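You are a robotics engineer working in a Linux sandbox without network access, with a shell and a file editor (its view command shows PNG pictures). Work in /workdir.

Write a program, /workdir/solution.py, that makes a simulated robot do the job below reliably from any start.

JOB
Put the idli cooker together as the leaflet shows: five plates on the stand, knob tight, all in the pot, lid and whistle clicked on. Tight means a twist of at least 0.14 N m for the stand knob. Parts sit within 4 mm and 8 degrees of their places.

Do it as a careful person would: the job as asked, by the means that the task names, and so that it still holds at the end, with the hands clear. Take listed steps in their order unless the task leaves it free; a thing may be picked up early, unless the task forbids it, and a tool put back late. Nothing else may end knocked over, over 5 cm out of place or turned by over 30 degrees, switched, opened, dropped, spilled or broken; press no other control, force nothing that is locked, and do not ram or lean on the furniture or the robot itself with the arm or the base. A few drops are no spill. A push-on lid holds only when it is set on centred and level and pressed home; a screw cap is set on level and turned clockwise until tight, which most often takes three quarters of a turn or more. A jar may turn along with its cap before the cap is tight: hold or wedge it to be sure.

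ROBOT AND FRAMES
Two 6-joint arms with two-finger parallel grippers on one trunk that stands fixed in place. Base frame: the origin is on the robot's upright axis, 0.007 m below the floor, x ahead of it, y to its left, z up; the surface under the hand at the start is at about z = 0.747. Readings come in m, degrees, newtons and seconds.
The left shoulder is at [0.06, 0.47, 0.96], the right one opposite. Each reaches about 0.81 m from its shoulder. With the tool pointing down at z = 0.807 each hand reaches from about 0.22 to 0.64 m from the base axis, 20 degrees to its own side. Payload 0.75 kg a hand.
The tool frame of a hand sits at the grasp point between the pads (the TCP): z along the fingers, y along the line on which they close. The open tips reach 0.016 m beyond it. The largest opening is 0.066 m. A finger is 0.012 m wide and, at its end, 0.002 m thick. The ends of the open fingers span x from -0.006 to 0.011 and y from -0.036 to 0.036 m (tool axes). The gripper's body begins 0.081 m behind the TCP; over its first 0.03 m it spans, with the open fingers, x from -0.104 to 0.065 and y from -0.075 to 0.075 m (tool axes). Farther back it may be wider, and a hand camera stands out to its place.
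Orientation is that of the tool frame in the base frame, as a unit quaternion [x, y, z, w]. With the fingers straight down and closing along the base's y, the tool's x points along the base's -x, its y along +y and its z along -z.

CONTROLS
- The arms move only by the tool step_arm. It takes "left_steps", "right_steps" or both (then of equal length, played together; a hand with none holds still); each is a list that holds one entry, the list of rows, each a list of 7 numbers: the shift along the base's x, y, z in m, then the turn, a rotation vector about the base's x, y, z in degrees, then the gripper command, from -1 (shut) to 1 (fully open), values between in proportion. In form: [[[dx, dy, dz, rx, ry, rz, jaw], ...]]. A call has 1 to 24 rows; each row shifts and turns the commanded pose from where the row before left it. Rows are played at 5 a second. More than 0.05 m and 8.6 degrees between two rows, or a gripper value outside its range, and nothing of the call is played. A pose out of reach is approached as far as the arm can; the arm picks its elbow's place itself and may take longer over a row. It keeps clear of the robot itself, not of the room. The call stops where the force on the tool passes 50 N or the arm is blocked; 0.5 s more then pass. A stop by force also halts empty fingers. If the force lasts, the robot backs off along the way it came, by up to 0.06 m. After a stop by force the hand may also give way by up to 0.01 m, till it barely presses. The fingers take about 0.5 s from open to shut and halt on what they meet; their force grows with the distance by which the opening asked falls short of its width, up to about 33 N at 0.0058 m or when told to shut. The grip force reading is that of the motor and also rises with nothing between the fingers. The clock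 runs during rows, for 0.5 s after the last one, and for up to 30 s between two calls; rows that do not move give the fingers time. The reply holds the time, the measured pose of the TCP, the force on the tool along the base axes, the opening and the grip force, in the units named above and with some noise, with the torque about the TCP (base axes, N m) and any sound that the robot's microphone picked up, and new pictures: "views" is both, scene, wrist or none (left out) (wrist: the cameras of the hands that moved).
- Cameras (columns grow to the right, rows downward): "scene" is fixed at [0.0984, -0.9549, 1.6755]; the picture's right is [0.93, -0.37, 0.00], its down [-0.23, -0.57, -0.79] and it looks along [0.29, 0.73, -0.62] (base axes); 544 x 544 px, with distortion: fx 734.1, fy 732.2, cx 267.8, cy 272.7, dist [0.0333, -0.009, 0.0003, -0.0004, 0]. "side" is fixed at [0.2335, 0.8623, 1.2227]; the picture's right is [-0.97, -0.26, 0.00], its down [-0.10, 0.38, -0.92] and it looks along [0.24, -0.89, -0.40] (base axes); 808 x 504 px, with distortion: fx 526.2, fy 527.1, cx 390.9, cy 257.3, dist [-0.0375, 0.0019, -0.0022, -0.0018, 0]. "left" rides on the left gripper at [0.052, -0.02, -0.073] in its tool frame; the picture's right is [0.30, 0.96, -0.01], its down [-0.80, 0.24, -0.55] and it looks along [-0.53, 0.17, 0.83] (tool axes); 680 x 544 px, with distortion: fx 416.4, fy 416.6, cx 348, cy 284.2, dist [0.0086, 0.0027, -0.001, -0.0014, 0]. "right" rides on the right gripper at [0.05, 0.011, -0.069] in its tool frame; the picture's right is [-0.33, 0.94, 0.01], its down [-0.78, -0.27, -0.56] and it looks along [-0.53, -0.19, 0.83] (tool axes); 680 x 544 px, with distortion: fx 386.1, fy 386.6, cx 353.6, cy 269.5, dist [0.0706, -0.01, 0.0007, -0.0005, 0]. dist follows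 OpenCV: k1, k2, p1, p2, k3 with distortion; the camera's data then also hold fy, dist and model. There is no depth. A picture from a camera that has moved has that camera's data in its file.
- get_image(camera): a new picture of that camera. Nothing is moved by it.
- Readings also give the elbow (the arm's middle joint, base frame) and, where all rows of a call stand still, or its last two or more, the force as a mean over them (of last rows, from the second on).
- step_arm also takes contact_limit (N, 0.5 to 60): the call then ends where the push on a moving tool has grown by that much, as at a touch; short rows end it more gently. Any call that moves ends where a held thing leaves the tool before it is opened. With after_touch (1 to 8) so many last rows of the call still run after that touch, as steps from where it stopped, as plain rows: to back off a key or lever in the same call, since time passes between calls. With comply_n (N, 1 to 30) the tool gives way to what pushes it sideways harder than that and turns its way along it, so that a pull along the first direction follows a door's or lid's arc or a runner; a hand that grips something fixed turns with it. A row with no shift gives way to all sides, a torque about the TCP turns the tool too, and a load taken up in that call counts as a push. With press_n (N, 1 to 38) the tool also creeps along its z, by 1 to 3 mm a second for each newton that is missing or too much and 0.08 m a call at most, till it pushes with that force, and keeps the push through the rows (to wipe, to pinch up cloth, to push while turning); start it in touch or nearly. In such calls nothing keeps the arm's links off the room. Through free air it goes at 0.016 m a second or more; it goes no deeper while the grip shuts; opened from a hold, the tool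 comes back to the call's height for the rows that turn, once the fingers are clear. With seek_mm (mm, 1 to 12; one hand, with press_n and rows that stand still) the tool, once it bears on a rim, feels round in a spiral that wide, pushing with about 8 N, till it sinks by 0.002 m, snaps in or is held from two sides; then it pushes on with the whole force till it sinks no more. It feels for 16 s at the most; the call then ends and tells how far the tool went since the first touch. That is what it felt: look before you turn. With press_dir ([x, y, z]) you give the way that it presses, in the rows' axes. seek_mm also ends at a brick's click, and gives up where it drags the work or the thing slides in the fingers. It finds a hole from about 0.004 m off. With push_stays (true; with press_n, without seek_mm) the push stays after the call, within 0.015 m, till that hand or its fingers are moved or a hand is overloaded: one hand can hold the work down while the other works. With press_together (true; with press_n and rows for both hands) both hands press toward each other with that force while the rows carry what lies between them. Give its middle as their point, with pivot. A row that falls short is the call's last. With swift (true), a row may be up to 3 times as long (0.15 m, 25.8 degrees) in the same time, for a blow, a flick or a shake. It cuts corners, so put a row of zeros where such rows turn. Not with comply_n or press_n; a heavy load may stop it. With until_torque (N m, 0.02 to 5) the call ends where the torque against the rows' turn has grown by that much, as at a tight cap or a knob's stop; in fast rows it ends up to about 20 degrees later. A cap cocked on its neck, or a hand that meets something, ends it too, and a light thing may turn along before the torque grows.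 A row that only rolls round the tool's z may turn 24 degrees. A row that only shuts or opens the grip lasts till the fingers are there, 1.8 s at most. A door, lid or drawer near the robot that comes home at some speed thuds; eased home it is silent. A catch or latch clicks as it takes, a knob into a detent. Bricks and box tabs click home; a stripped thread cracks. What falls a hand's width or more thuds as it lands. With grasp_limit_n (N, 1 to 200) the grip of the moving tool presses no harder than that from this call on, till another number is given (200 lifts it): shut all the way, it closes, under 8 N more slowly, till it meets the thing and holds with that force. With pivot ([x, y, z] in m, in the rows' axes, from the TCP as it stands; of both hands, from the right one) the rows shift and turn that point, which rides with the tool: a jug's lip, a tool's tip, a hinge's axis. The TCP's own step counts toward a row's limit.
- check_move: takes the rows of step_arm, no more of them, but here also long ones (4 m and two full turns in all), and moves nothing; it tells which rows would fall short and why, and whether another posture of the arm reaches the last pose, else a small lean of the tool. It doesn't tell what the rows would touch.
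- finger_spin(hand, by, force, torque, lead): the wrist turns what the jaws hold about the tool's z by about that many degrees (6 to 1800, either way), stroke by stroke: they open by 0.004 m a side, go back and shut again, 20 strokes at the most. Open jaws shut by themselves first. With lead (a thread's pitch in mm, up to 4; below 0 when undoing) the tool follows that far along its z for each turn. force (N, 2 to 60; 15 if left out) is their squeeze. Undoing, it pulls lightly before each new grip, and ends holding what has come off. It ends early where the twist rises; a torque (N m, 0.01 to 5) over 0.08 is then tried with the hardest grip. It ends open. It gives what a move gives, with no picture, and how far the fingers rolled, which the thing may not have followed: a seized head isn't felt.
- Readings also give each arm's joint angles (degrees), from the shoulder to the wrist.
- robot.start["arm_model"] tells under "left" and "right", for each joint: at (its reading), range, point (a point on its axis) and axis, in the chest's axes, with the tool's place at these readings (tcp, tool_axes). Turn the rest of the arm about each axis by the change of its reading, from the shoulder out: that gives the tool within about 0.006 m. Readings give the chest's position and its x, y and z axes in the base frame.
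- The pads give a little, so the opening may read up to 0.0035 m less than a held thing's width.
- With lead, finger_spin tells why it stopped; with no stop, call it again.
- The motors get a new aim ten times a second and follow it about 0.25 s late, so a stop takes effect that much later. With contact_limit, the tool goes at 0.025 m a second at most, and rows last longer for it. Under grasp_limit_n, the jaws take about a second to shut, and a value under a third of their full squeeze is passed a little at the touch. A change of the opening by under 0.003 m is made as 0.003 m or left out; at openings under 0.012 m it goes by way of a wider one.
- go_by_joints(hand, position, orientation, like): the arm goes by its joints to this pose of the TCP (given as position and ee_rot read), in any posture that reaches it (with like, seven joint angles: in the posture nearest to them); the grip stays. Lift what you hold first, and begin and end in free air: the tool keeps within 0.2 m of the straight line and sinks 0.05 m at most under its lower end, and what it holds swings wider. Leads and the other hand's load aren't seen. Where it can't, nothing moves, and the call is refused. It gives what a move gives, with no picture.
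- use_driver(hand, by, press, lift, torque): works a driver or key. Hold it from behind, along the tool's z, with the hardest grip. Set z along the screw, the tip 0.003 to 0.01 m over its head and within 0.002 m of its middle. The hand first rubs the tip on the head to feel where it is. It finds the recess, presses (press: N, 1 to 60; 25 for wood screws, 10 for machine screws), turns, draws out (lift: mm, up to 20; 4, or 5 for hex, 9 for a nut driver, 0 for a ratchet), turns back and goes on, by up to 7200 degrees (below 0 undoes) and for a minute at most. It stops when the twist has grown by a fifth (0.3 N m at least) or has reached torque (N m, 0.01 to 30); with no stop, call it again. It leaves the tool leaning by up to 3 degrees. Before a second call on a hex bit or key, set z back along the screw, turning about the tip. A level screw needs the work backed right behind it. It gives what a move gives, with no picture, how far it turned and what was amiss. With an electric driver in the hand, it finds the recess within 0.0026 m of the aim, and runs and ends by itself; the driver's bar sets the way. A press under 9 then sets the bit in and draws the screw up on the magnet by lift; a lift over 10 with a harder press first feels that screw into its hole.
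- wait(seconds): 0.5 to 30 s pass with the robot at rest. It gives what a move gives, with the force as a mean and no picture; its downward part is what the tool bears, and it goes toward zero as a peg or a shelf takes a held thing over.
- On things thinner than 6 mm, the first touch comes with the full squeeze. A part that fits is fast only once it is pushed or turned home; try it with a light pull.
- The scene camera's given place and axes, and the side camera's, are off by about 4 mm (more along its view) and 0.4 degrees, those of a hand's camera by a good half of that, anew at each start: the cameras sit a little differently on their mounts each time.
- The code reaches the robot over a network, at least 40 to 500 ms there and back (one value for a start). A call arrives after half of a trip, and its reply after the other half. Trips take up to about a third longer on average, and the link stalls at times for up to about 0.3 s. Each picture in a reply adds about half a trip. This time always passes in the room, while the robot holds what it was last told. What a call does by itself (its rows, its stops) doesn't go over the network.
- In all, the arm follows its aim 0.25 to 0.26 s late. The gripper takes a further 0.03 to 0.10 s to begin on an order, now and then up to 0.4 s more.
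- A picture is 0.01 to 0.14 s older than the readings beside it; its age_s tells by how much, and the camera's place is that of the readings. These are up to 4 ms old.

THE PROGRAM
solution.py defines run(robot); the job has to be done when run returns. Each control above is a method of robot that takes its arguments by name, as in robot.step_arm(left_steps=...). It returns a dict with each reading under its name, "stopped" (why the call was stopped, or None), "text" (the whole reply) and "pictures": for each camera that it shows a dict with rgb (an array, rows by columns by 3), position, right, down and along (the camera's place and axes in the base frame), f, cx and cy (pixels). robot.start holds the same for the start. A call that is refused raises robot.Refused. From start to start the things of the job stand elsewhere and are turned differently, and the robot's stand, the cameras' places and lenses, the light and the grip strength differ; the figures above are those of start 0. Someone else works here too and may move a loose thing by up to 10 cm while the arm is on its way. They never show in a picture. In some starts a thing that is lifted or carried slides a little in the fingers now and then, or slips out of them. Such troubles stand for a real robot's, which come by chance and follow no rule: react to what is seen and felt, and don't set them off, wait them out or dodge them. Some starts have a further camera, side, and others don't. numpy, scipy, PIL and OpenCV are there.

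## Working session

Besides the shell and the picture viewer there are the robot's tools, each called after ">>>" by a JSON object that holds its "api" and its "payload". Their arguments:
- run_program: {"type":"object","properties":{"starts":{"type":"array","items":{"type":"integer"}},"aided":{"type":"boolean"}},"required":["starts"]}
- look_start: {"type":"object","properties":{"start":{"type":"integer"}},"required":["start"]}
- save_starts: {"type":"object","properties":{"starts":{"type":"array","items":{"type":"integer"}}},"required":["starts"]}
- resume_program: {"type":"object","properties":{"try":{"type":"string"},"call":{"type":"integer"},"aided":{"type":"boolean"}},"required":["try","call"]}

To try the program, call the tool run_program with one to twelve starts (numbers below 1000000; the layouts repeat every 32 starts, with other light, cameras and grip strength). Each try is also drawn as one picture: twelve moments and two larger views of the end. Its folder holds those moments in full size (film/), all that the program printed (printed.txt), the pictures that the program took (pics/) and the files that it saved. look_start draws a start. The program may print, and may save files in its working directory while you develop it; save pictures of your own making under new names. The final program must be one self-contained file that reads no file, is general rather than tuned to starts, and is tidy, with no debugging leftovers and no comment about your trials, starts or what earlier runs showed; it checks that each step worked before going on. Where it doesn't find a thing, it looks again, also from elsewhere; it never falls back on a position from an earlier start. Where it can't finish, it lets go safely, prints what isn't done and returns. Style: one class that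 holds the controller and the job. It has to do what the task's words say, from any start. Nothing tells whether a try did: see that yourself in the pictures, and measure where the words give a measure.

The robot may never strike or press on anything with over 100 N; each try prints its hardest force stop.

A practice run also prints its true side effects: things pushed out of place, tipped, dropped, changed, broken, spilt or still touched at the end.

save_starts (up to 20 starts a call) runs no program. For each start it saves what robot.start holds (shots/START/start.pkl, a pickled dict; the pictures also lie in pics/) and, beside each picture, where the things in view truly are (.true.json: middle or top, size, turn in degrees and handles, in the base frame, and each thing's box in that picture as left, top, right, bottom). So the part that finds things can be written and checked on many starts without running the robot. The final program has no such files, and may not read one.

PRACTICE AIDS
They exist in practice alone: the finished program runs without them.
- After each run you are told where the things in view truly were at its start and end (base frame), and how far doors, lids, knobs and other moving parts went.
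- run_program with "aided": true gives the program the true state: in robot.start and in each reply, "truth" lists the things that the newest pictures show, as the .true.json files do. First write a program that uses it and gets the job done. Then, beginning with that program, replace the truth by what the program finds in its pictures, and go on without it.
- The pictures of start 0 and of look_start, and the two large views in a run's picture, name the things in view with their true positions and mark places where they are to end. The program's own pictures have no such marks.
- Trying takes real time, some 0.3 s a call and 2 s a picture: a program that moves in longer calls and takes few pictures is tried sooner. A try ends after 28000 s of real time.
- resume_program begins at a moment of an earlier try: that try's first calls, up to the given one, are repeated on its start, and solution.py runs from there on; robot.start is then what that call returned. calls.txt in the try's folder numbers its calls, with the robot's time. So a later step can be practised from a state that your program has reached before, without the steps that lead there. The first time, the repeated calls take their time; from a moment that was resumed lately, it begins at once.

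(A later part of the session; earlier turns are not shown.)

```bash
cd /workdir/src && sed -n 1,500p p4_ctl.py
```

```text
class IdliCooker:
    """Controls the two arms and does the job."""

    def __init__(self, robot):
        self.robot = robot
        self.left, self.right = self.arms = [read_arm(robot.start, hand) for hand in ("left", "right")]
        self.things = [Record(kind=kind, name=name, pose=None, parts=[], base=None) for kind, name in (
            ("pot", "pot"), ("lid", "lid"), ("stand", "stand"), ("knob", "knob"), ("whistle", "whistle"),
            *(("plate", f"plate {number}") for number in range(1, 6)))]
        self.pot, self.lid, self.stand, self.knob, self.whistle, *self.plates = self.things
        self.scale, self.board, self.outline, self.lane, self.tight = 1.0, 0.755, None, None, False
        self.sightings, self.stack, self.strays, self.snaps, self.handles_seen = [], [], [], 0, 0
        self.read(robot.start)
        for arm in self.arms:
            arm.faults, arm.slack = np.zeros(len(FAULT_SPREAD)), np.array([0, 0.2, 0.15, 0, 0, 0]) * DEG
            arm.aim = arm.q - sag(arm, arm.q) + arm.slack
            arm.jaw, arm.held, arm.grip, arm.eased, arm.free_height = 1.0, None, None, None, 0
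            arm.strength = STRONG_SHOULDER
            arm.cast = colour_cast(np.asarray(robot.start["pictures"][arm.name]["rgb"]))
            self.view_of(arm, robot.start)

    # ------------------------------------------------------------ readings

    def call(self, control, **arguments):
        reply = getattr(self.robot, control)(**arguments)
        self.read(reply)
        return reply

    def read(self, reply):
        self.snaps += any(sound in str(reply.get("heard")) for sound in ("snap", "click"))
        for arm in self.arms:
            if arm.name + "_position" in reply:
                arm.q = np.radians(reply[arm.name + "_joint angles"])[JOINTS]
                arm.reading = frame(reply[arm.name + "_position"],
                                    Rotation.from_quat(reply[arm.name + "_ee_rot"]).as_matrix())
                arm.opening = reply[arm.name + "_width"]
                arm.push, arm.twist = reply[arm.name + "_ft_force"][2], reply[arm.name + "_torque"][2]

    def tool(self, arm):
        """Where the tool truly is."""
        return true_tool(arm, arm.q, arm.faults) @ inv(chain(arm, arm.q)[0]) @ arm.reading

    def view_of(self, arm, reply):
        """A hand camera's picture with all that is needed to measure in it."""
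        picture = reply["pictures"][arm.name]
        axes = np.array([picture["right"], picture["down"], picture["along"]]).T
        camera = frame(picture["position"], rot(rotvec(axes)))
        arm.mount = inv(arm.reading) @ camera
        view = Record(arm=arm, q=arm.q.copy(), mount=inv(chain(arm, arm.q)[0]) @ camera,
                      heading=np.arctan2(-arm.reading[0, 1], arm.reading[1, 1]),
                      rgb=np.ascontiguousarray(picture["rgb"], np.uint8),
                      focal=np.array([picture["f"], picture.get("fy", picture["f"])]),
                      centre=np.array([picture["cx"], picture["cy"]]),
                      dist=np.array(picture.get("dist", np.zeros(5)), float))
        view.spots, view.tones = dark_spots(view.rgb), tones(view.rgb / arm.cast)
        view.clear = np.ones(view.rgb.shape[:2], np.uint8)
        view.pose = nudged(arm.mount, arm.faults[:6])
        for side in (-1, 1):
            view.clear = masked(view, finger_corners(arm.opening, side)[:30])
        view.clear = cv2.erode(view.clear, np.ones((9, 9), np.uint8))
        return self.placed(view)

    def placed(self, view):
        """The view with its camera where the newest calibration puts it."""
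        view.pose = true_tool(view.arm, view.q, view.arm.faults) @ nudged(view.mount, view.arm.faults[:6])
        return view

    def look(self, arm):
        still = [[[0.0] * 6 + [arm.jaw]]]
        return self.view_of(arm, self.call("step_arm", views="wrist", **{arm.name + "_steps": still}))

    # -------------------------------------------------------------- motion

    def play(self, arm, aims, **options):
        """Sends the joints' aims as rows. Tells whether all of them were played."""
        for first in range(0, len(aims), 24):
            part = aims[first:first + 24]
            poses = chain(arm, np.vstack([arm.aim, part]))[0]
            rows = np.c_[gap(poses[1:], poses[:-1]) / [1, 1, 1, DEG, DEG, DEG], np.full(len(part), arm.jaw)]
            before = arm.aim - arm.q + sag(arm, arm.q)
            reply = self.call("step_arm", **{arm.name + "_steps": [rows.tolist()]}, **options)
            arm.aim, limit = part[-1], friction(arm, arm.q)
            arm.slack = np.clip(arm.slack + arm.aim - arm.q + sag(arm, arm.q) - before, -limit, limit)
            if reply["stopped"] or any("out of reach" in key for key in reply):
                arm.aim, arm.slack = arm.q, np.clip(sag(arm, arm.q), -limit, limit)
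                return False
        return True

    def follow(self, arm, path, speed, **options):
        """Moves the joints along a path (changes from where they are), leading them by their friction."""
        if self.heavy(arm.held):
            outward = np.linalg.solve(jacobian(arm, arm.q), np.r_[chain(arm, arm.q)[1][4, :2] - arm.shoulder[:2], 0, 0, 0, 0])
            path = path + np.outer(shoulder_lag(arm, arm.q + path, self.weight(arm.held)), outward / outward[1])
        tips = chain(arm, arm.q + path)[0]
        steps = gap(tips[1:], tips[:-1])
        elbow_step = np.interp(arm.q[2] + path[1:, 2], [50 * DEG, 75 * DEG], [6 * DEG, 50 * DEG]) * speed
        effort = np.maximum.reduce([norm(steps[:, :3], axis=1) / (0.2 * speed), norm(steps[:, 3:], axis=1) / (6 * DEG),
                                    abs(np.diff(path, axis=0)).max(1) / (8 * DEG), abs(np.diff(path[:, 2])) / elbow_step])
        progress = np.r_[0, np.cumsum(effort)]
        count = int(np.ceil(progress[-1] + min(progress[-1], 3) + 1e-9))
        paces = np.minimum(np.minimum(np.arange(1, count + 1), np.arange(count, 0, -1)), 4)
        times = np.cumsum(paces) / paces.sum() * progress[-1]
        lead, last, aims = arm.slack.copy(), np.zeros(6), [arm.aim]
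        for change in np.array([np.interp(times, progress, column) for column in path.T]).T:
            moving = abs(change - last) > 0.03 * DEG
            lead[moving] = (friction(arm, arm.q + change) * np.sign(change - last))[moving]
            last[moving] = change[moving]
            aim = arm.aim + change + lead - arm.slack + sag(arm, arm.q) - sag(arm, arm.q + change)
            step = gap(*chain(arm, [aim, aims[-1]])[0])
            pieces = 1 + int(max(norm(step[:3]) / 0.047, norm(step[3:]) / (8.2 * DEG)))
            aims += list(np.linspace(aims[-1], aim, pieces + 1)[1:])
        return self.play(arm, np.array(aims[1:]), **options)

    def trace(self, arm, poses, speed, **options):
        q = joints_for(arm, poses)
        return self.follow(arm, q - q[0], speed, **options)

    def straight(self, arm, goal, speed=0.08, **options):
        return self.trace(arm, glide(self.tool(arm), goal), speed, **options)

    def nudge(self, arm, step):
        """Makes one small move of the tool."""
        return self.follow(arm, np.array([np.zeros(6), np.linalg.solve(jacobian(arm, arm.q), step)]), 0.04)

    def settle(self, arm, goal, within=0.7 * MM):
        """Corrects the pose in small steps till the tool rests at the goal."""
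        lag, relaxed = 0, (arm.aim - arm.q, arm.slack)
        for _ in range(9):
            before = self.tool(arm)
            miss = gap(goal, before)
            if norm(miss[:2]) < within and abs(miss[2]) < 1.7 * within and norm(miss[3:]) < within * 15:
                return
            self.nudge(arm, 0.8 * miss)
            lag = lag + 0.8 * miss[:3] - gap(self.tool(arm), before)[:3]
            if np.hypot(norm(lag[:2]), min(lag[2], 0)) > 18 * MM:
                arm.eased = relaxed
                raise RuntimeError("something is in the hand's way")

    def lower(self, arm, goal, step=2.5 * MM):
        """Feels its way down to the goal. Tells whether it came to bear on something first."""
        stalls = []
        while len(stalls) < 3 + self.heavy(arm.held):
            here = self.tool(arm)
            miss = gap(goal, here)
            if miss[2] > -0.7 * MM:
                arm.eased = None
                return False
            down = min(step, max(-miss[2], 1.2 * MM))
            if not stalls:
                arm.eased = arm.aim - arm.q, arm.slack
            if not (self.bear(arm, 2.5) if stalls else self.nudge(arm, np.r_[miss[:2] / 2, -down, miss[3:] / 2])):
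                break
            stalls.append(here[2, 3] - self.tool(arm)[2, 3])
            free = stalls[0] > 0.5 * down or sum(stalls[1:]) > (0.6 + 0.3 * len(stalls)) * MM
            if free and arm.push < FRICTION_PUSH + 12:
                stalls = []
        self.check_hold(arm)
        return True

    def bear(self, arm, force):
        """Leads the joints just so far as adds this much force straight down."""
        return self.play(arm, [arm.aim - force * GIVE * jacobian(arm, arm.q)[2]])

    def press(self, arm, force):
        """Bears down with that force, or till something snaps in."""
        arm.eased, snaps, height = arm.eased or (arm.aim - arm.q, arm.slack), self.snaps, self.tool(arm)[2, 3]
        for _ in range(20):
            missing = force + FRICTION_PUSH - arm.push
            if missing < 0 or self.snaps > snaps or self.tool(arm)[2, 3] < height - 0.012:
                break
            if not self.bear(arm, np.clip(0.6 * missing, 2, 5)):
                break

    def ease(self, arm):
        """Takes off the push and the twist with which the hand bears on something."""
        if arm.eased:
            lead, slack = arm.eased
            self.play(arm, np.linspace(arm.aim, arm.q + lead, 6)[1:])
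            arm.slack, arm.eased = slack, None

    def roll(self, arm, angle, step, **options):
        """Turns the last joint to that angle. Tells whether it got there."""
        aims = np.tile(arm.aim, (2 + int(abs(angle - arm.aim[5]) / step), 1))
        aims[:, 5] = np.linspace(arm.aim[5], angle, len(aims))
        return self.play(arm, aims[1:], **options)

    def set_opening(self, arm, opening):
        jaw = float(np.clip(2 * opening / FULL_OPENING - 1, -1, 1))
        if jaw != arm.jaw:
            arm.jaw = jaw
            self.play(arm, np.tile(arm.aim, (4, 1)))

    def check_hold(self, arm):
        if arm.held and arm.opening < 0.6 * arm.width - MM:
            thing, arm.held = arm.held, None
            self.move(thing, self.tool(arm) @ arm.grip)
            raise self.astray(thing, "slipped out of the fingers")

    def astray(self, thing, how="has gone astray"):
        """Notes that the thing has to be looked for, and gives the setback to raise."""
        if all(thing is not stray for stray in self.strays):
            self.strays.append(thing)
        return RuntimeError(f"the {thing.kind} {how}")

    # ------------------------------------------------------------ planning

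    def move(self, thing, pose):
        """Notes a thing's new pose, and that of all that is on it."""
        for part in thing.parts:
            self.move(part, pose @ inv(thing.pose) @ part.pose)
        thing.pose = pose

    def family(self, thing):
        """The thing and all that is on it."""
        return [thing] + [member for part in thing.parts for member in self.family(part)] if thing else []

    def weight(self, thing):
        return sum(WEIGHTS[member.kind] for member in self.family(thing))

    def heavy(self, thing):
        return self.weight(thing) > 2

    def others(self, *things):
        left_out = {member.name for thing in things for member in self.family(thing)}
        return [thing for thing in self.things if thing.pose is not None and thing.name not in left_out]

    def cylinders(self, things):
        """The things' bulk as rows of x, y, radius and top in the base frame."""
        rows = []
        for thing in things:
            for x, y, radius, foot, top in np.array(BULK[thing.kind]) * MM * self.scale:
                ends = apply(thing.pose, [[x, y, foot], [x, y, top]])
                rows.append([*ends.mean(0)[:2], radius + norm(ends[1, :2] - ends[0, :2]) / 2,
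                             ends[:, 2].max() + radius * np.sin(tilt_of(thing.pose))])
        return np.array(rows).reshape(-1, 4)

    def skin(self, thing):
        """Points on the outside of a thing and of all that is on it, in its own frame."""
        points = []
        for member in self.family(thing):
            for x, y, radius, foot, top in np.array(BULK[member.kind]) * MM * self.scale:
                for z in np.linspace(foot, top, 2 + int((top - foot) / 0.04)):
                    points.append(apply(member.pose, circle(radius, z, 6 + int(radius / 0.003)) + [x, y, 0]))
        return apply(inv(thing.pose), np.vstack(points))

    def inset(self, xy):
        """How far inside the board's edge points lie."""
        if self.outline is None:
            return 0.1
        inward = (np.roll(self.outline, -1, 0) - self.outline) @ [[0, 1], [-1, 0]]
        inward /= norm(inward, axis=1)[:, None]
        return (xy @ inward.T - (self.outline * inward).sum(1)).min(-1)

    def floor(self, xy):
        return self.board - BOARD_THICKNESS * (self.inset(xy) < -3 * MM)

    def standing(self, pose):
        """The pose set upright on the board or the counter."""
        return upright([*pose[:2, 3], self.floor(pose[:2, 3])], yaw_of(pose))

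    def room(self, poses, points, things):
        """Least distance of points that ride with a pose from the things and from what stands
        behind the board, for each pose."""
        cloud = apply(poses, points)
        back = 0.66 if self.outline is None else self.outline[:, 0].max() + 0.02
        least = back + 0.5 * (cloud[..., 2] - self.board) - cloud[..., 0]
        for x, y, radius, top in self.cylinders(things):
            out, up = np.hypot(cloud[..., 0] - x, cloud[..., 1] - y) - radius, cloud[..., 2] - top
            least = np.minimum(least, np.where(np.minimum(out, up) > 0, np.hypot(out, up), np.maximum(out, up)))
        return least.min(-1)

    def crossings(self, arm, start, end, load):
        """Ways from one pose to another: straight, turning the other way, by the joints, or bent aside."""
        for turn in (0, 2 * np.pi, -2 * np.pi):
            yield glide(start, end, turn)
        way = true_tool(arm, np.linspace(*joints_for(arm, np.array([start, end])), 40), arm.faults)
        aside = np.cross(end[:3, 3] - start[:3, 3], [0, 0, 1]) / max(apart(start, end), 0.2)
        for bend in (0, 0.05, -0.05, 0.1, -0.1, 0.15, -0.15) if load else (0,):
            yield frame(np.outer(bend * np.sin(np.linspace(0, np.pi, 40)), aside)) @ way

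    def route(self, arm, start, goal, load=None, grip=None):
        """Tool poses from the start to the goal: up no farther than needed, across, and down."""
        points, things, ends = hand_points(arm.opening), self.others(load), np.array([start, goal])
        if load:
            points = np.vstack([hand_points(self.grips(load)[2]), apply(grip, self.skin(load))])
        end_room = np.minimum(self.room(ends, points, things), 0.02)
        best, best_room = None, -0.012
        for height in ends[:, 2, 3].max() + np.arange(0, 0.25, 0.025):
            tops = []
            for end in ends:
                inward = np.r_[(arm.shoulder - end[:3, 3])[:2], 0]
                options = frame(np.linspace(0, 0.3, 21)[:, None] * inward) @ raised(end, height - end[2, 3])
                need = min(leeway(arm, joints_for(arm, end)), 18 * DEG if load else 3 * DEG) - 0.5 * DEG
                tops.append(options[np.argmax(np.minimum(leeway(arm, joints_for(arm, options)), need))])
            for way in self.crossings(arm, *tops, load):
                poses = np.concatenate([glide(start, tops[0]), way, glide(tops[1], goal)])
                q = joints_for(arm, poses)
                spare = leeway(arm, q)
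                need = min(spare[0], spare[-1], 10 * DEG if load else 0) - DEG
                if (spare.min() < need or abs(np.diff(q, axis=0)).max() > 25 * DEG
                        or self.heavy(load) and shoulder_lag(arm, q, self.weight(load)).max() > 2.5 * DEG):
                    continue
                from_ends = poses[:, None, :3, 3] - ends[:, :3, 3]
                allowed = np.where(norm(from_ends[..., :2], axis=2) < 4 * MM, end_room - 0.1 * (end_room < 0),
                                   np.maximum(end_room, 0))
                wanted = np.minimum((allowed - 2 * MM + 0.03 * norm(from_ends, axis=2)).min(1), 0.02)
                lowest = apply(poses, points)[..., 2].min(1)
                spare_room = min((self.room(poses, points, things) - wanted).min(),
                                 lowest.min() + MM - min(lowest[0], lowest[-1], self.board + 0.015))
                if spare_room >= 0:
                    return poses
                if spare_room > best_room + MM:
                    best, best_room = poses, spare_room
        return best

    def travel(self, arm, goal):
        """Goes to the goal round what is in the way."""
        for speed in (1, 0.5):
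            poses = self.route(arm, self.tool(arm), goal, arm.held, arm.grip)
            if poses is None:
                raise RuntimeError("there is no free way for the hand")
            arrived = self.trace(arm, poses, speed * (0.1 if arm.held else 0.17))
            self.check_hold(arm)
            if arrived:
                arm.free_height = goal[2, 3]
                if not arm.held:
                    arm.aim = arm.aim + 0.7 * (arm.q - sag(arm, arm.q) + arm.slack - arm.aim)
                return
            if not self.overtaxed(arm):
                self.straight(arm, raised(self.tool(arm), 0.02))
        raise RuntimeError("the arm was stopped on its way")

    def overtaxed(self, arm):
        """Tells whether an arm that has fallen short may be too weak for its load here, and asks less of it if so."""
        torque = arm.strength + strain(arm, arm.q, self.weight(arm.held))
        if not self.heavy(arm.held) or torque < WEAK_SHOULDER:
            return False
        arm.strength = np.clip(torque - 0.5, WEAK_SHOULDER, arm.strength)
        return True

    def park(self, arm):
        goal = frame([0.34, 0.46 * np.sign(arm.shoulder[1]), 1.06], hand_axes(0.0, 0.0))
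        if norm(gap(goal, self.tool(arm))[:3]) > 0.04:
            self.travel(arm, goal)

    def make_way(self, arm):
        """Gets the other arm out of this one's way."""
        self.park(self.right if arm is self.left else self.left)

    def grips(self, thing, tilts=TILTS):
        """Tool poses that grip the thing, in its own frame, the opening to come with, and the width."""
        kind, seat = (("knob", KNOB_SEAT) if self.knob.base is thing else
                      ("lid", LID_SEAT) if self.lid.base is thing else (thing.kind, 0))
        height, offset, opening, width = np.array(GRIPS[kind]) * MM
        if kind == "stand":
            height = max(height, FIRST_SEAT + PLATE_STEP * (len(self.stack) - 1) + HUB_TOP + 7 * MM)
        radii = (-RIM_RADIUS, RIM_RADIUS) if kind == "pot" else (0,)
        turns, tilts, radii = np.array(list(product(TURNS, tilts, radii))).T
        axes = hand_axes(turns, tilts)
        heights = self.scale * (height + seat) + 2 * MM * np.sin(tilts)
        points = np.outer(heights, [0, 0, 1]) + self.scale * radii[:, None] * axes[:, :, 1] - axes @ [offset, 0, PAD]
        off_handles = (radii == 0) | (abs(np.cos(turns)) > 0.6)
        return frame(points, axes)[off_handles], opening, width * self.scale

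    def effort(self, arm, tools, load=None):
        """How awkward it is to come down into these tool poses; infinite where it can't be done."""
        q = joints_for(arm, np.array([tools, raised(tools, HOVER)]))
        elbow = q[..., 2].min(0)
        cost = (np.arccos(np.clip(-tools[..., 2, 2], -1, 1)) + 0.5 * abs(q[0, ..., 3]) + 0.12 * q[0, ..., 5] ** 2
                + 4 * np.maximum(60 * DEG - elbow, 0) ** 2)
        if self.heavy(load):
            cost += 0.5 * np.maximum(strain(arm, q[0], self.weight(load)) + 0.5, 0)
            cost[elbow < (35 if load is self.lid else 42) * DEG] = np.inf
        return np.where(leeway(arm, q).min(0) > 2 * DEG, cost, np.inf)

    def grip_costs(self, arm, thing, pose, grips, opening, base=None):
        """What speaks against each grip with the thing at that pose."""
        room = self.room(pose @ grips, hand_points(opening), self.others(thing, base))
        tips = apply(pose @ grips, np.vstack([finger_corners(opening, side)[:6] for side in (-1, 1)]))
        in_board = np.minimum(self.inset(tips[..., :2]) + 0.01, 4 * (self.board - 2 * MM - tips[..., 2])).max(-1)
        return (self.effort(arm, pose @ grips, thing) + 150 * np.maximum(in_board, 0)
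                + np.where(room > 2 * MM, 100 * np.maximum(0.012 - room, 0), np.inf))

    def unease(self, thing, spots, without=None):
        """By how much spots are too far for the left hand to work upright on the thing, or too cramped."""
        reach = norm(spots - self.left.shoulder[:2], axis=-1)
        worst = np.maximum(reach - WORKING_REACH[thing.kind], 0.33 - reach)
        for other in self.others(thing, without):
            spacing = SPACINGS[thing.kind].get(other.kind)
            if spacing and not other.base:
                worst = np.maximum(worst, spacing * self.scale - norm(spots - other.pose[:2, 3], axis=-1))
        return np.maximum(worst, self.in_lane(thing, spots)) if self.tight else worst

    def in_lane(self, thing, spots):
        """By how much the thing would be in the way by which the pot is to come."""
        if self.lane is None or "lane" not in SPACINGS[thing.kind]:
            return np.full(spots.shape[:-1], -1.0)
        return SPACINGS[thing.kind]["lane"] * self.scale - cKDTree(self.lane).query(spots)[0]

    def plan_lane(self):
        """The pot's way along the board's front, from where the left hand takes it over to where it is filled."""
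        spots = self.board_spots(RIM_RADIUS + 0.01)
        left, right = (norm(spots - arm.shoulder[:2], axis=1) for arm in self.arms)
        cost = np.maximum(right, 0.58) + 5 * np.maximum(0.135 - norm(spots - self.whistle.pose[:2, 3], axis=1), 0)
        berth = spots[np.argmin(cost + 3 * np.maximum(left - 0.44, 0))]
        return np.linspace(spots[np.argmin(cost + 3 * abs(left - 0.6) + 0.2 * norm(spots - berth, axis=1))], berth, 8)

    def board_spots(self, margin):
        return GROUND[::5, ::5][self.inset(GROUND[::5, ::5]) > margin]

    def free_spots(self, thing):
        """Spots on the board where the thing has room, and how much."""
        radius = BULK["plate" if thing is self.stand else thing.kind][0][2] * MM * self.scale
        spots = self.board_spots(0.6 * radius + 0.02)
        bulk = self.cylinders(self.others(thing))
        room = (norm(spots[:, None] - bulk[:, :2], axis=2) - bulk[:, 2]).min(1) - radius
        return spots[room > 7 * MM], room[room > 7 * MM]

    def plan_drop(self, arm, thing, grips, taking, away=None):
        """Plans for putting the thing down in the arm's reach, at a handy spot or just away from another thing,
        given what each of the grips costs in the taking."""
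        spots, room = self.free_spots(thing)
        unease, way = self.unease(thing, spots), norm(spots - thing.pose[:2, 3], axis=1)
        worth = way + 25 * np.maximum(0.03 - room, 0) + np.clip(50 * (self.in_lane(thing, spots) + 0.015), 0, 1.2)
        for other in self.strays + [away] * bool(away):
            worth += 30 * np.maximum(0.25 - norm(spots - other.pose[:2, 3], axis=1), 0)
        if away:
            worth[norm(spots - away.pose[:2, 3], axis=1) < apart(thing.pose, away.pose) + 0.02] = np.inf
        else:
            worth += np.where(unease > -4 * MM, 2 + 8 * unease, 20 * np.maximum(unease + 0.025, 0))
            if not arm.held:
                now = self.unease(thing, thing.pose[:2, 3])
                worth[(unease > max(now - 0.03, now / 2 - 4 * MM, -4 * MM)) | (way < 0.03)] = np.inf
        order = np.argsort(worth + 10 * np.maximum(norm(spots - arm.shoulder[:2], axis=1) - 0.6, 0))
        plans, opening, skin, q = [], self.grips(thing)[1], self.skin(thing), joints_for(arm, thing.pose @ grips)
        for i in np.r_[order[:6], order[6:280:7]]:
            poses = upright([*spots[i], self.board], TURNS)
            if (worth[i] + taking.min() < min((plan.cost + 1.5 for plan in plans), default=np.inf)
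                    and np.isfinite(self.effort(arm, poses[:, None] @ grips)).any()):
                costs = worth[i] + taking + self.grip_costs(arm, thing, poses[:, None], grips, opening)
                costs[self.room(poses, skin, self.others(thing)) < 6 * MM] = np.inf
                if self.heavy(thing):
                    strained = strain(arm, q, self.weight(thing)) > -0.2
                    change = (joints_for(arm, poses[:, None] @ grips) - q) * strained[:, None]
                    costs += np.where(change[..., 1] < 0, np.inf, 0.7 * norm(change[..., 3:], axis=-1))
                plans += [Record(cost=costs[turn, k], arm=arm, grip=grips[k], pose=poses[turn])
                          for k, turn in enumerate(costs.argmin(0)) if costs[turn, k] < np.inf]
        return plans

    def best_drop(self, thing, plans):
        """The cheapest of the plans for which there is a free way, or None."""
        plans = sorted(plans, key=lambda plan: plan.cost)
        for plan in plans[:5] + plans[5::1 + len(plans) // 20]:
            start = self.tool(plan.arm) if plan.arm.held else raised(thing.pose @ plan.grip, LIFT)
            if self.route(plan.arm, start, raised(plan.pose @ plan.grip, LIFT), thing, inv(plan.grip)) is not None:
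                return plan
        return None

    def plan_shift(self, thing, away):
        """The arm, the grip and the new pose by which the thing is best moved, or None."""
        grips, opening, _ = self.grips(thing)
        plans, tilts = [], grips[:, 2, 2].round(3)
        for arm in self.arms:
            taking = self.grip_costs(arm, thing, thing.pose, grips, opening)
            choice = [i for tilt in set(tilts) for i in np.argsort(taking + 99 * (tilts != tilt))[:3]
                      if taking[i] < np.inf and tilts[i] == tilt]
            if choice:
                plans += self.plan_drop(arm, thing, grips[choice], taking[choice], away)
        return self.best_drop(thing, plans)

    def in_the_way(self, thing):
        """Where no hand gets at the thing, the others without which one would."""
        def open_to_hand(without):
            return any(self.grip_costs(arm, thing, thing.pose, grips, opening, without).min() < np.inf for arm in self.arms)

        grips, opening, _ = self.grips(thing)
        return [] if open_to_hand(None) else [other for other in self.others(thing) if not other.base and open_to_hand(other)]

    def plan_fit(self, thing, base, heights, turns, tilts):
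        """The cost, the left hand's grip and the best of the turns for taking the thing down
        through these heights on the base."""
        grips, opening, _ = self.grips(thing, tilts)
        poses = [upright(base.pose[:3, 3] + [0, 0, height], turns)[:, None] for height in heights]
        costs = (self.grip_costs(self.left, thing, thing.pose, grips, opening)
                 + np.max([self.grip_costs(self.left, thing, pose, grips, opening, base.base or base) for pose in poses], 0))
        above = [*base.pose[:2, 3], self.cylinders([base])[:, 3].max() + 0.025]
        order = np.argsort(costs.ravel())[:np.isfinite(costs).sum()]
        for turn, k in zip(*np.unravel_index(np.r_[order[:3], order[3::1 + len(order) // 10]], costs.shape)):
            if self.route(self.left, raised(thing.pose @ grips[k], LIFT), upright(above, turns[turn]) @ grips[k],
                          thing, inv(grips[k])) is not None:
                return costs[turn, k], grips[k], turns[turn]
        return np.inf, None, None

    # -------------------------------------------------------------- seeing

    def viewpoint(self, arm, target, distance, turn, tilt, lowest):
        """A free pose from which the hand's camera sees the target, near a wished turn and tilt."""
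        heading = np.arctan2(*(target - arm.shoulder)[1::-1]) + turn
```

```bash
cd /workdir/src && sed -n 500,700p p4_ctl.py
```

```text
        heading = np.arctan2(*(target - arm.shoulder)[1::-1]) + turn
        turns, tilts, stretch = np.array(list(product(TURNS, np.arange(-30, 41, 10) * DEG, (1, 1.2, 1.45, 1.75)))).T
        camera = nudged(arm.mount, arm.faults[:6])
        axes = hand_axes(heading + turns, tilts)
        spot = apply(camera, np.outer(distance * stretch, [0, -0.27, 0.96]))
        poses = frame(target - (axes @ spot[..., None])[..., 0], axes)
        cost = abs(turns) + 1.5 * abs(tilts - tilt) + 2.5 * (stretch - 1)
        cost[(leeway(arm, joints_for(arm, poses)) < 5 * DEG) | (poses[:, 2, 3] < self.board + lowest)] = np.inf
        for i in np.argsort(cost)[:np.isfinite(cost).sum()]:
            if (self.room(poses[i], hand_points(FULL_OPENING), self.others()) > 0.025
                    and not self.behind_pot((poses[i] @ camera)[:3, 3], target)):
                return poses[i]
        return None

    def behind_pot(self, eye, point):
        if self.pot.pose is None:
            return False
        ray = apply(inv(self.pot.pose), np.linspace(point, eye, 30))
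        inside = (norm(ray[:, :2], axis=1) < RIM_RADIUS + 0.01) & (ray[:, 2] < RIM + 0.01)
        return inside.any() and not inside[0]

    def look_at(self, arm, target, distance, turn=0.0, tilt=0.0, lowest=0.2):
        """A picture of the target, or None where the arm finds no place to take it from."""
        self.make_way(arm)
        pose = self.viewpoint(arm, np.asarray(target, float), distance, turn, tilt, lowest)
        if pose is None or self.route(arm, self.tool(arm), pose) is None:
            return None
        self.travel(arm, pose)
        self.set_opening(arm, FULL_OPENING)
        return self.look(arm)

    def face(self, thing):
        """The part by which a thing shows from above."""
        if thing is self.stand and self.stack:
            return self.stack[-1]
        return self.lid if self.lid.base is thing else thing

    def face_point(self, thing):
        face = self.face(thing)
        return apply(face.pose, [0, 0, RIM * (face is self.pot)])

    def vacant(self, thing, pose):
        """Whether the thing could stand at this pose, given where all else is."""
        radius = BULK[thing.kind][0][2]
        nested = (self.pot, self.stand) if self.tight and thing.kind in ("pot", "stand") else ()
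        return self.inset(pose[:2, 3]) > -0.17 and pose[0, 3] < 0.72 and all(
            apart(pose, other.pose) > 0.8 * max(radius, BULK[other.kind][0][2]) * MM
            for other in self.others(thing, *nested))

    def spot(self, view, thing, face=None):
        """The fit of the thing's face in the picture: where it was, or else anywhere;
        lying as it did, unless it fits much better leaning on something."""
        face = face or self.face(thing)
        lift = 0 if face is thing else face.pose[2, 3] - thing.pose[2, 3]
        spreads = [(LOOSENESS[face.kind], 1)] + [(LEANING, 0.7)] * (face.kind not in ("knob", "whistle"))
        for expected in (True, False)[thing.pose is None:]:
            guesses = [face.pose] if expected else [
                guess for floor in (self.board, self.board - BOARD_THICKNESS)
                for guess in likely_places(view, face.kind, floor + lift, self.scale)
                if self.floor(guess[:2, 3]) == floor and self.vacant(thing, guess)]
            fits = [(trust * fit.count, fit) for guess, (spread, trust) in product(guesses, spreads)
                    if (fit := match(view, face.kind, guess, self.scale, spread_of(*spread), expected and trust == 1))
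                    and (face is thing or abs(fit.pose[2, 3] - self.floor(fit.pose[:2, 3]) - lift - 3 * MM) < 0.011)]
            if fits:
                return max(fits, key=lambda pair: pair[0])[1]
        return None

    def sight(self, view, thing, face=None):
        """Notes where the picture shows the thing. Tells whether it shows it."""
        face = face or self.face(thing)
        fit = view and self.spot(view, thing, face)
        if not fit:
            return False
        level, middle = tilt_of(fit.pose) < 3 * DEG, [0, 0, RIM * (face is self.pot)]
        if level:
            fit.pose = upright(apply(fit.pose, middle) - middle, yaw_of(fit.pose))
        if face is not thing:
            pose = fit.pose @ inv(face.pose) @ thing.pose
            self.move(thing, self.standing(pose) if level else pose)
        elif thing is self.pot and not thing.parts:
            scores = handle_scores(view, fit.pose, self.scale)
            if scores.max() >= min(self.handles_seen, 4):
                fit.pose = fit.pose @ upright([0, 0, 0], wrap(3 * DEG * scores.argmax(), np.pi))
            self.handles_seen = max(self.handles_seen, scores.max())
        self.move(face, fit.pose)
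        return True

    def search(self, thing):
        """Looks for the thing, first where it was last and then all over the counter."""
        spots = list(product((0.33, 0.53), np.linspace(-0.3, 0.6, 6)))
        if thing.pose is not None:
            last = thing.pose[:2, 3]
            spots = [last] + sorted(spots, key=lambda xy: norm(xy - last))
        height = self.board + 0.5 * RIM * (thing is self.pot or bool(thing.parts))
        for turn, xy in [(-50, spots[0]), *product((0, 70), spots)]:
            arm = self.left if xy[1] > -0.04 else self.right
            if self.sight(self.look_at(arm, [*xy, height], 0.3, turn * DEG), thing):
                return
        raise RuntimeError(f"the {thing.kind} is nowhere to be seen")

    def review(self):
        """Checks from above that the loose things are still where they were, and finds those that aren't."""
        def shows(view, thing):
            face = self.face(thing)
            fit = view and match(view, face.kind, face.pose, self.scale, spread_of(*LOOSENESS[face.kind]), expected=False)
            return fit and apart(fit.pose, face.pose) < 0.01

        unseen = [thing for thing in self.others() if not thing.base]
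        while unseen:
            thing = min(unseen, key=lambda thing: (BULK[thing.kind][0][2], -thing.pose[1, 3]))
            view = self.look_at(self.left, self.face_point(thing), 0.33)
            if not shows(view, thing) and not self.sight(view, thing):
                self.search(thing)
            unseen = [other for other in unseen if other is not thing and not shows(view, other)]

    def locate(self, arm, thing):
        """Measures the thing's place from close by."""
        for turn in (0, 60, -60):
            target = self.face_point(thing)
            if self.sight(self.look_at(arm, target, 0.21, turn * DEG, lowest=0.15), thing):
                if norm(self.face_point(thing) - target) < 0.03:
                    return
            elif turn:
                self.search(thing)
        raise RuntimeError(f"the {thing.kind} can't be made out")

    def study(self, view):
        """Adds what a picture shows of the large parts to the map and to the calibration."""
        def note(thing, fit, noise):
            relative = inv(view.pose) @ fit.pose
            relative[:3, 3] /= self.scale
            self.sightings.append(Record(arm=view.arm, q=view.q, mount=view.mount, relative=relative, thing=thing,
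                                         weight=whitener(fit.info, noise * SIGHTING_NOISE)))

        def adjust():
            self.scale, self.board = calibrate(self.arms, self.sightings, self.scale, self.board)
            self.placed(view)

        first = len(self.sightings)
        for fit in find_plates(view, self.board, self.scale):
            plate = min(self.plates, key=lambda plate: 0.105 if plate.pose is None else apart(plate.pose, fit.pose))
            if 1 in fit.holes and 4 in fit.holes:
                plate.pose = fit.pose if plate.pose is None else plate.pose
                note(plate, fit, 1)
        adjust()
        for thing in (self.pot, self.lid, self.stand):
            if self.sight(view, thing):
                fit = match(view, thing.kind, thing.pose, self.scale, spread_of(20, 20, 4), False, 3 * MM)
                if fit and fit.count > 60:
                    note(thing, fit, 8)
        adjust()
        for new in self.sightings[first:]:
            if norm(apply(view.pose, self.scale * new.relative[:3, 3])[:2] - new.thing.pose[:2, 3]) > 0.015:
                self.sightings = [old for old in self.sightings if old is new or old.thing is not new.thing]
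                adjust()
        return view

    def survey(self):
        """Finds the parts and the board, and learns how the arms and their cameras are off."""
        def study(arm, xy, *how, **options):
            view = self.look_at(arm, [*xy, self.board], *how, **options)
            views.extend([self.study(view)] if view else [])

        def nearest(arm, things):
            spots = [thing.pose[:2, 3] for thing in things if thing.pose is not None]
            return sorted(spots, key=lambda xy: norm(xy - arm.shoulder[:2]))

        views = []
        for xy in ((0.38, 0.25), (0.36, 0.05), (0.54, 0.12), (0.54, 0.42), (0.34, 0.46)):
            study(self.left, xy, 0.33)
        for xy in nearest(self.right, self.plates)[:1] + [(0.35, -0.02), (0.56, -0.05), (0.55, -0.22), (0.35, -0.25)]:
            study(self.right, xy, 0.33)
        for thing in (self.pot, self.stand, self.lid, *self.plates):
            if thing.pose is None:
                self.search(thing)
        marks = nearest(self.right, self.plates)[:1] + nearest(self.right, [self.lid])
        for i, (turn, tilt) in enumerate([(0, 20), (-130, 0), (50, 10), (-60, 20), (-50, 10), (70, -20), (0, 35), (140, 10)]):
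            study(self.right, marks[i % 2], 0.22, turn * DEG, tilt * DEG, lowest=0.07)
        marks = nearest(self.left, self.plates)
        for i, (turn, tilt) in enumerate([(-140, 0), (-70, 20), (-20, -20), (0, 30), (30, 20), (90, 25), (140, -20), (150, 10)]):
            study(self.left, marks[i % 5], 0.21, turn * DEG, tilt * DEG, lowest=0.07)
        views = [self.placed(view) for view in views]
        self.outline = find_board(views, self.board, np.array(nearest(self.left, self.things)))
        for thing in (self.knob, self.whistle):
            fits = [fit for view in views if (fit := self.spot(view, thing))]
            if fits:
                thing.pose = max(fits, key=lambda a: a.count + sum(b.count for b in fits if apart(a.pose, b.pose) < 0.012)).pose
            else:
                self.search(thing)
        self.lane = self.plan_lane()
```

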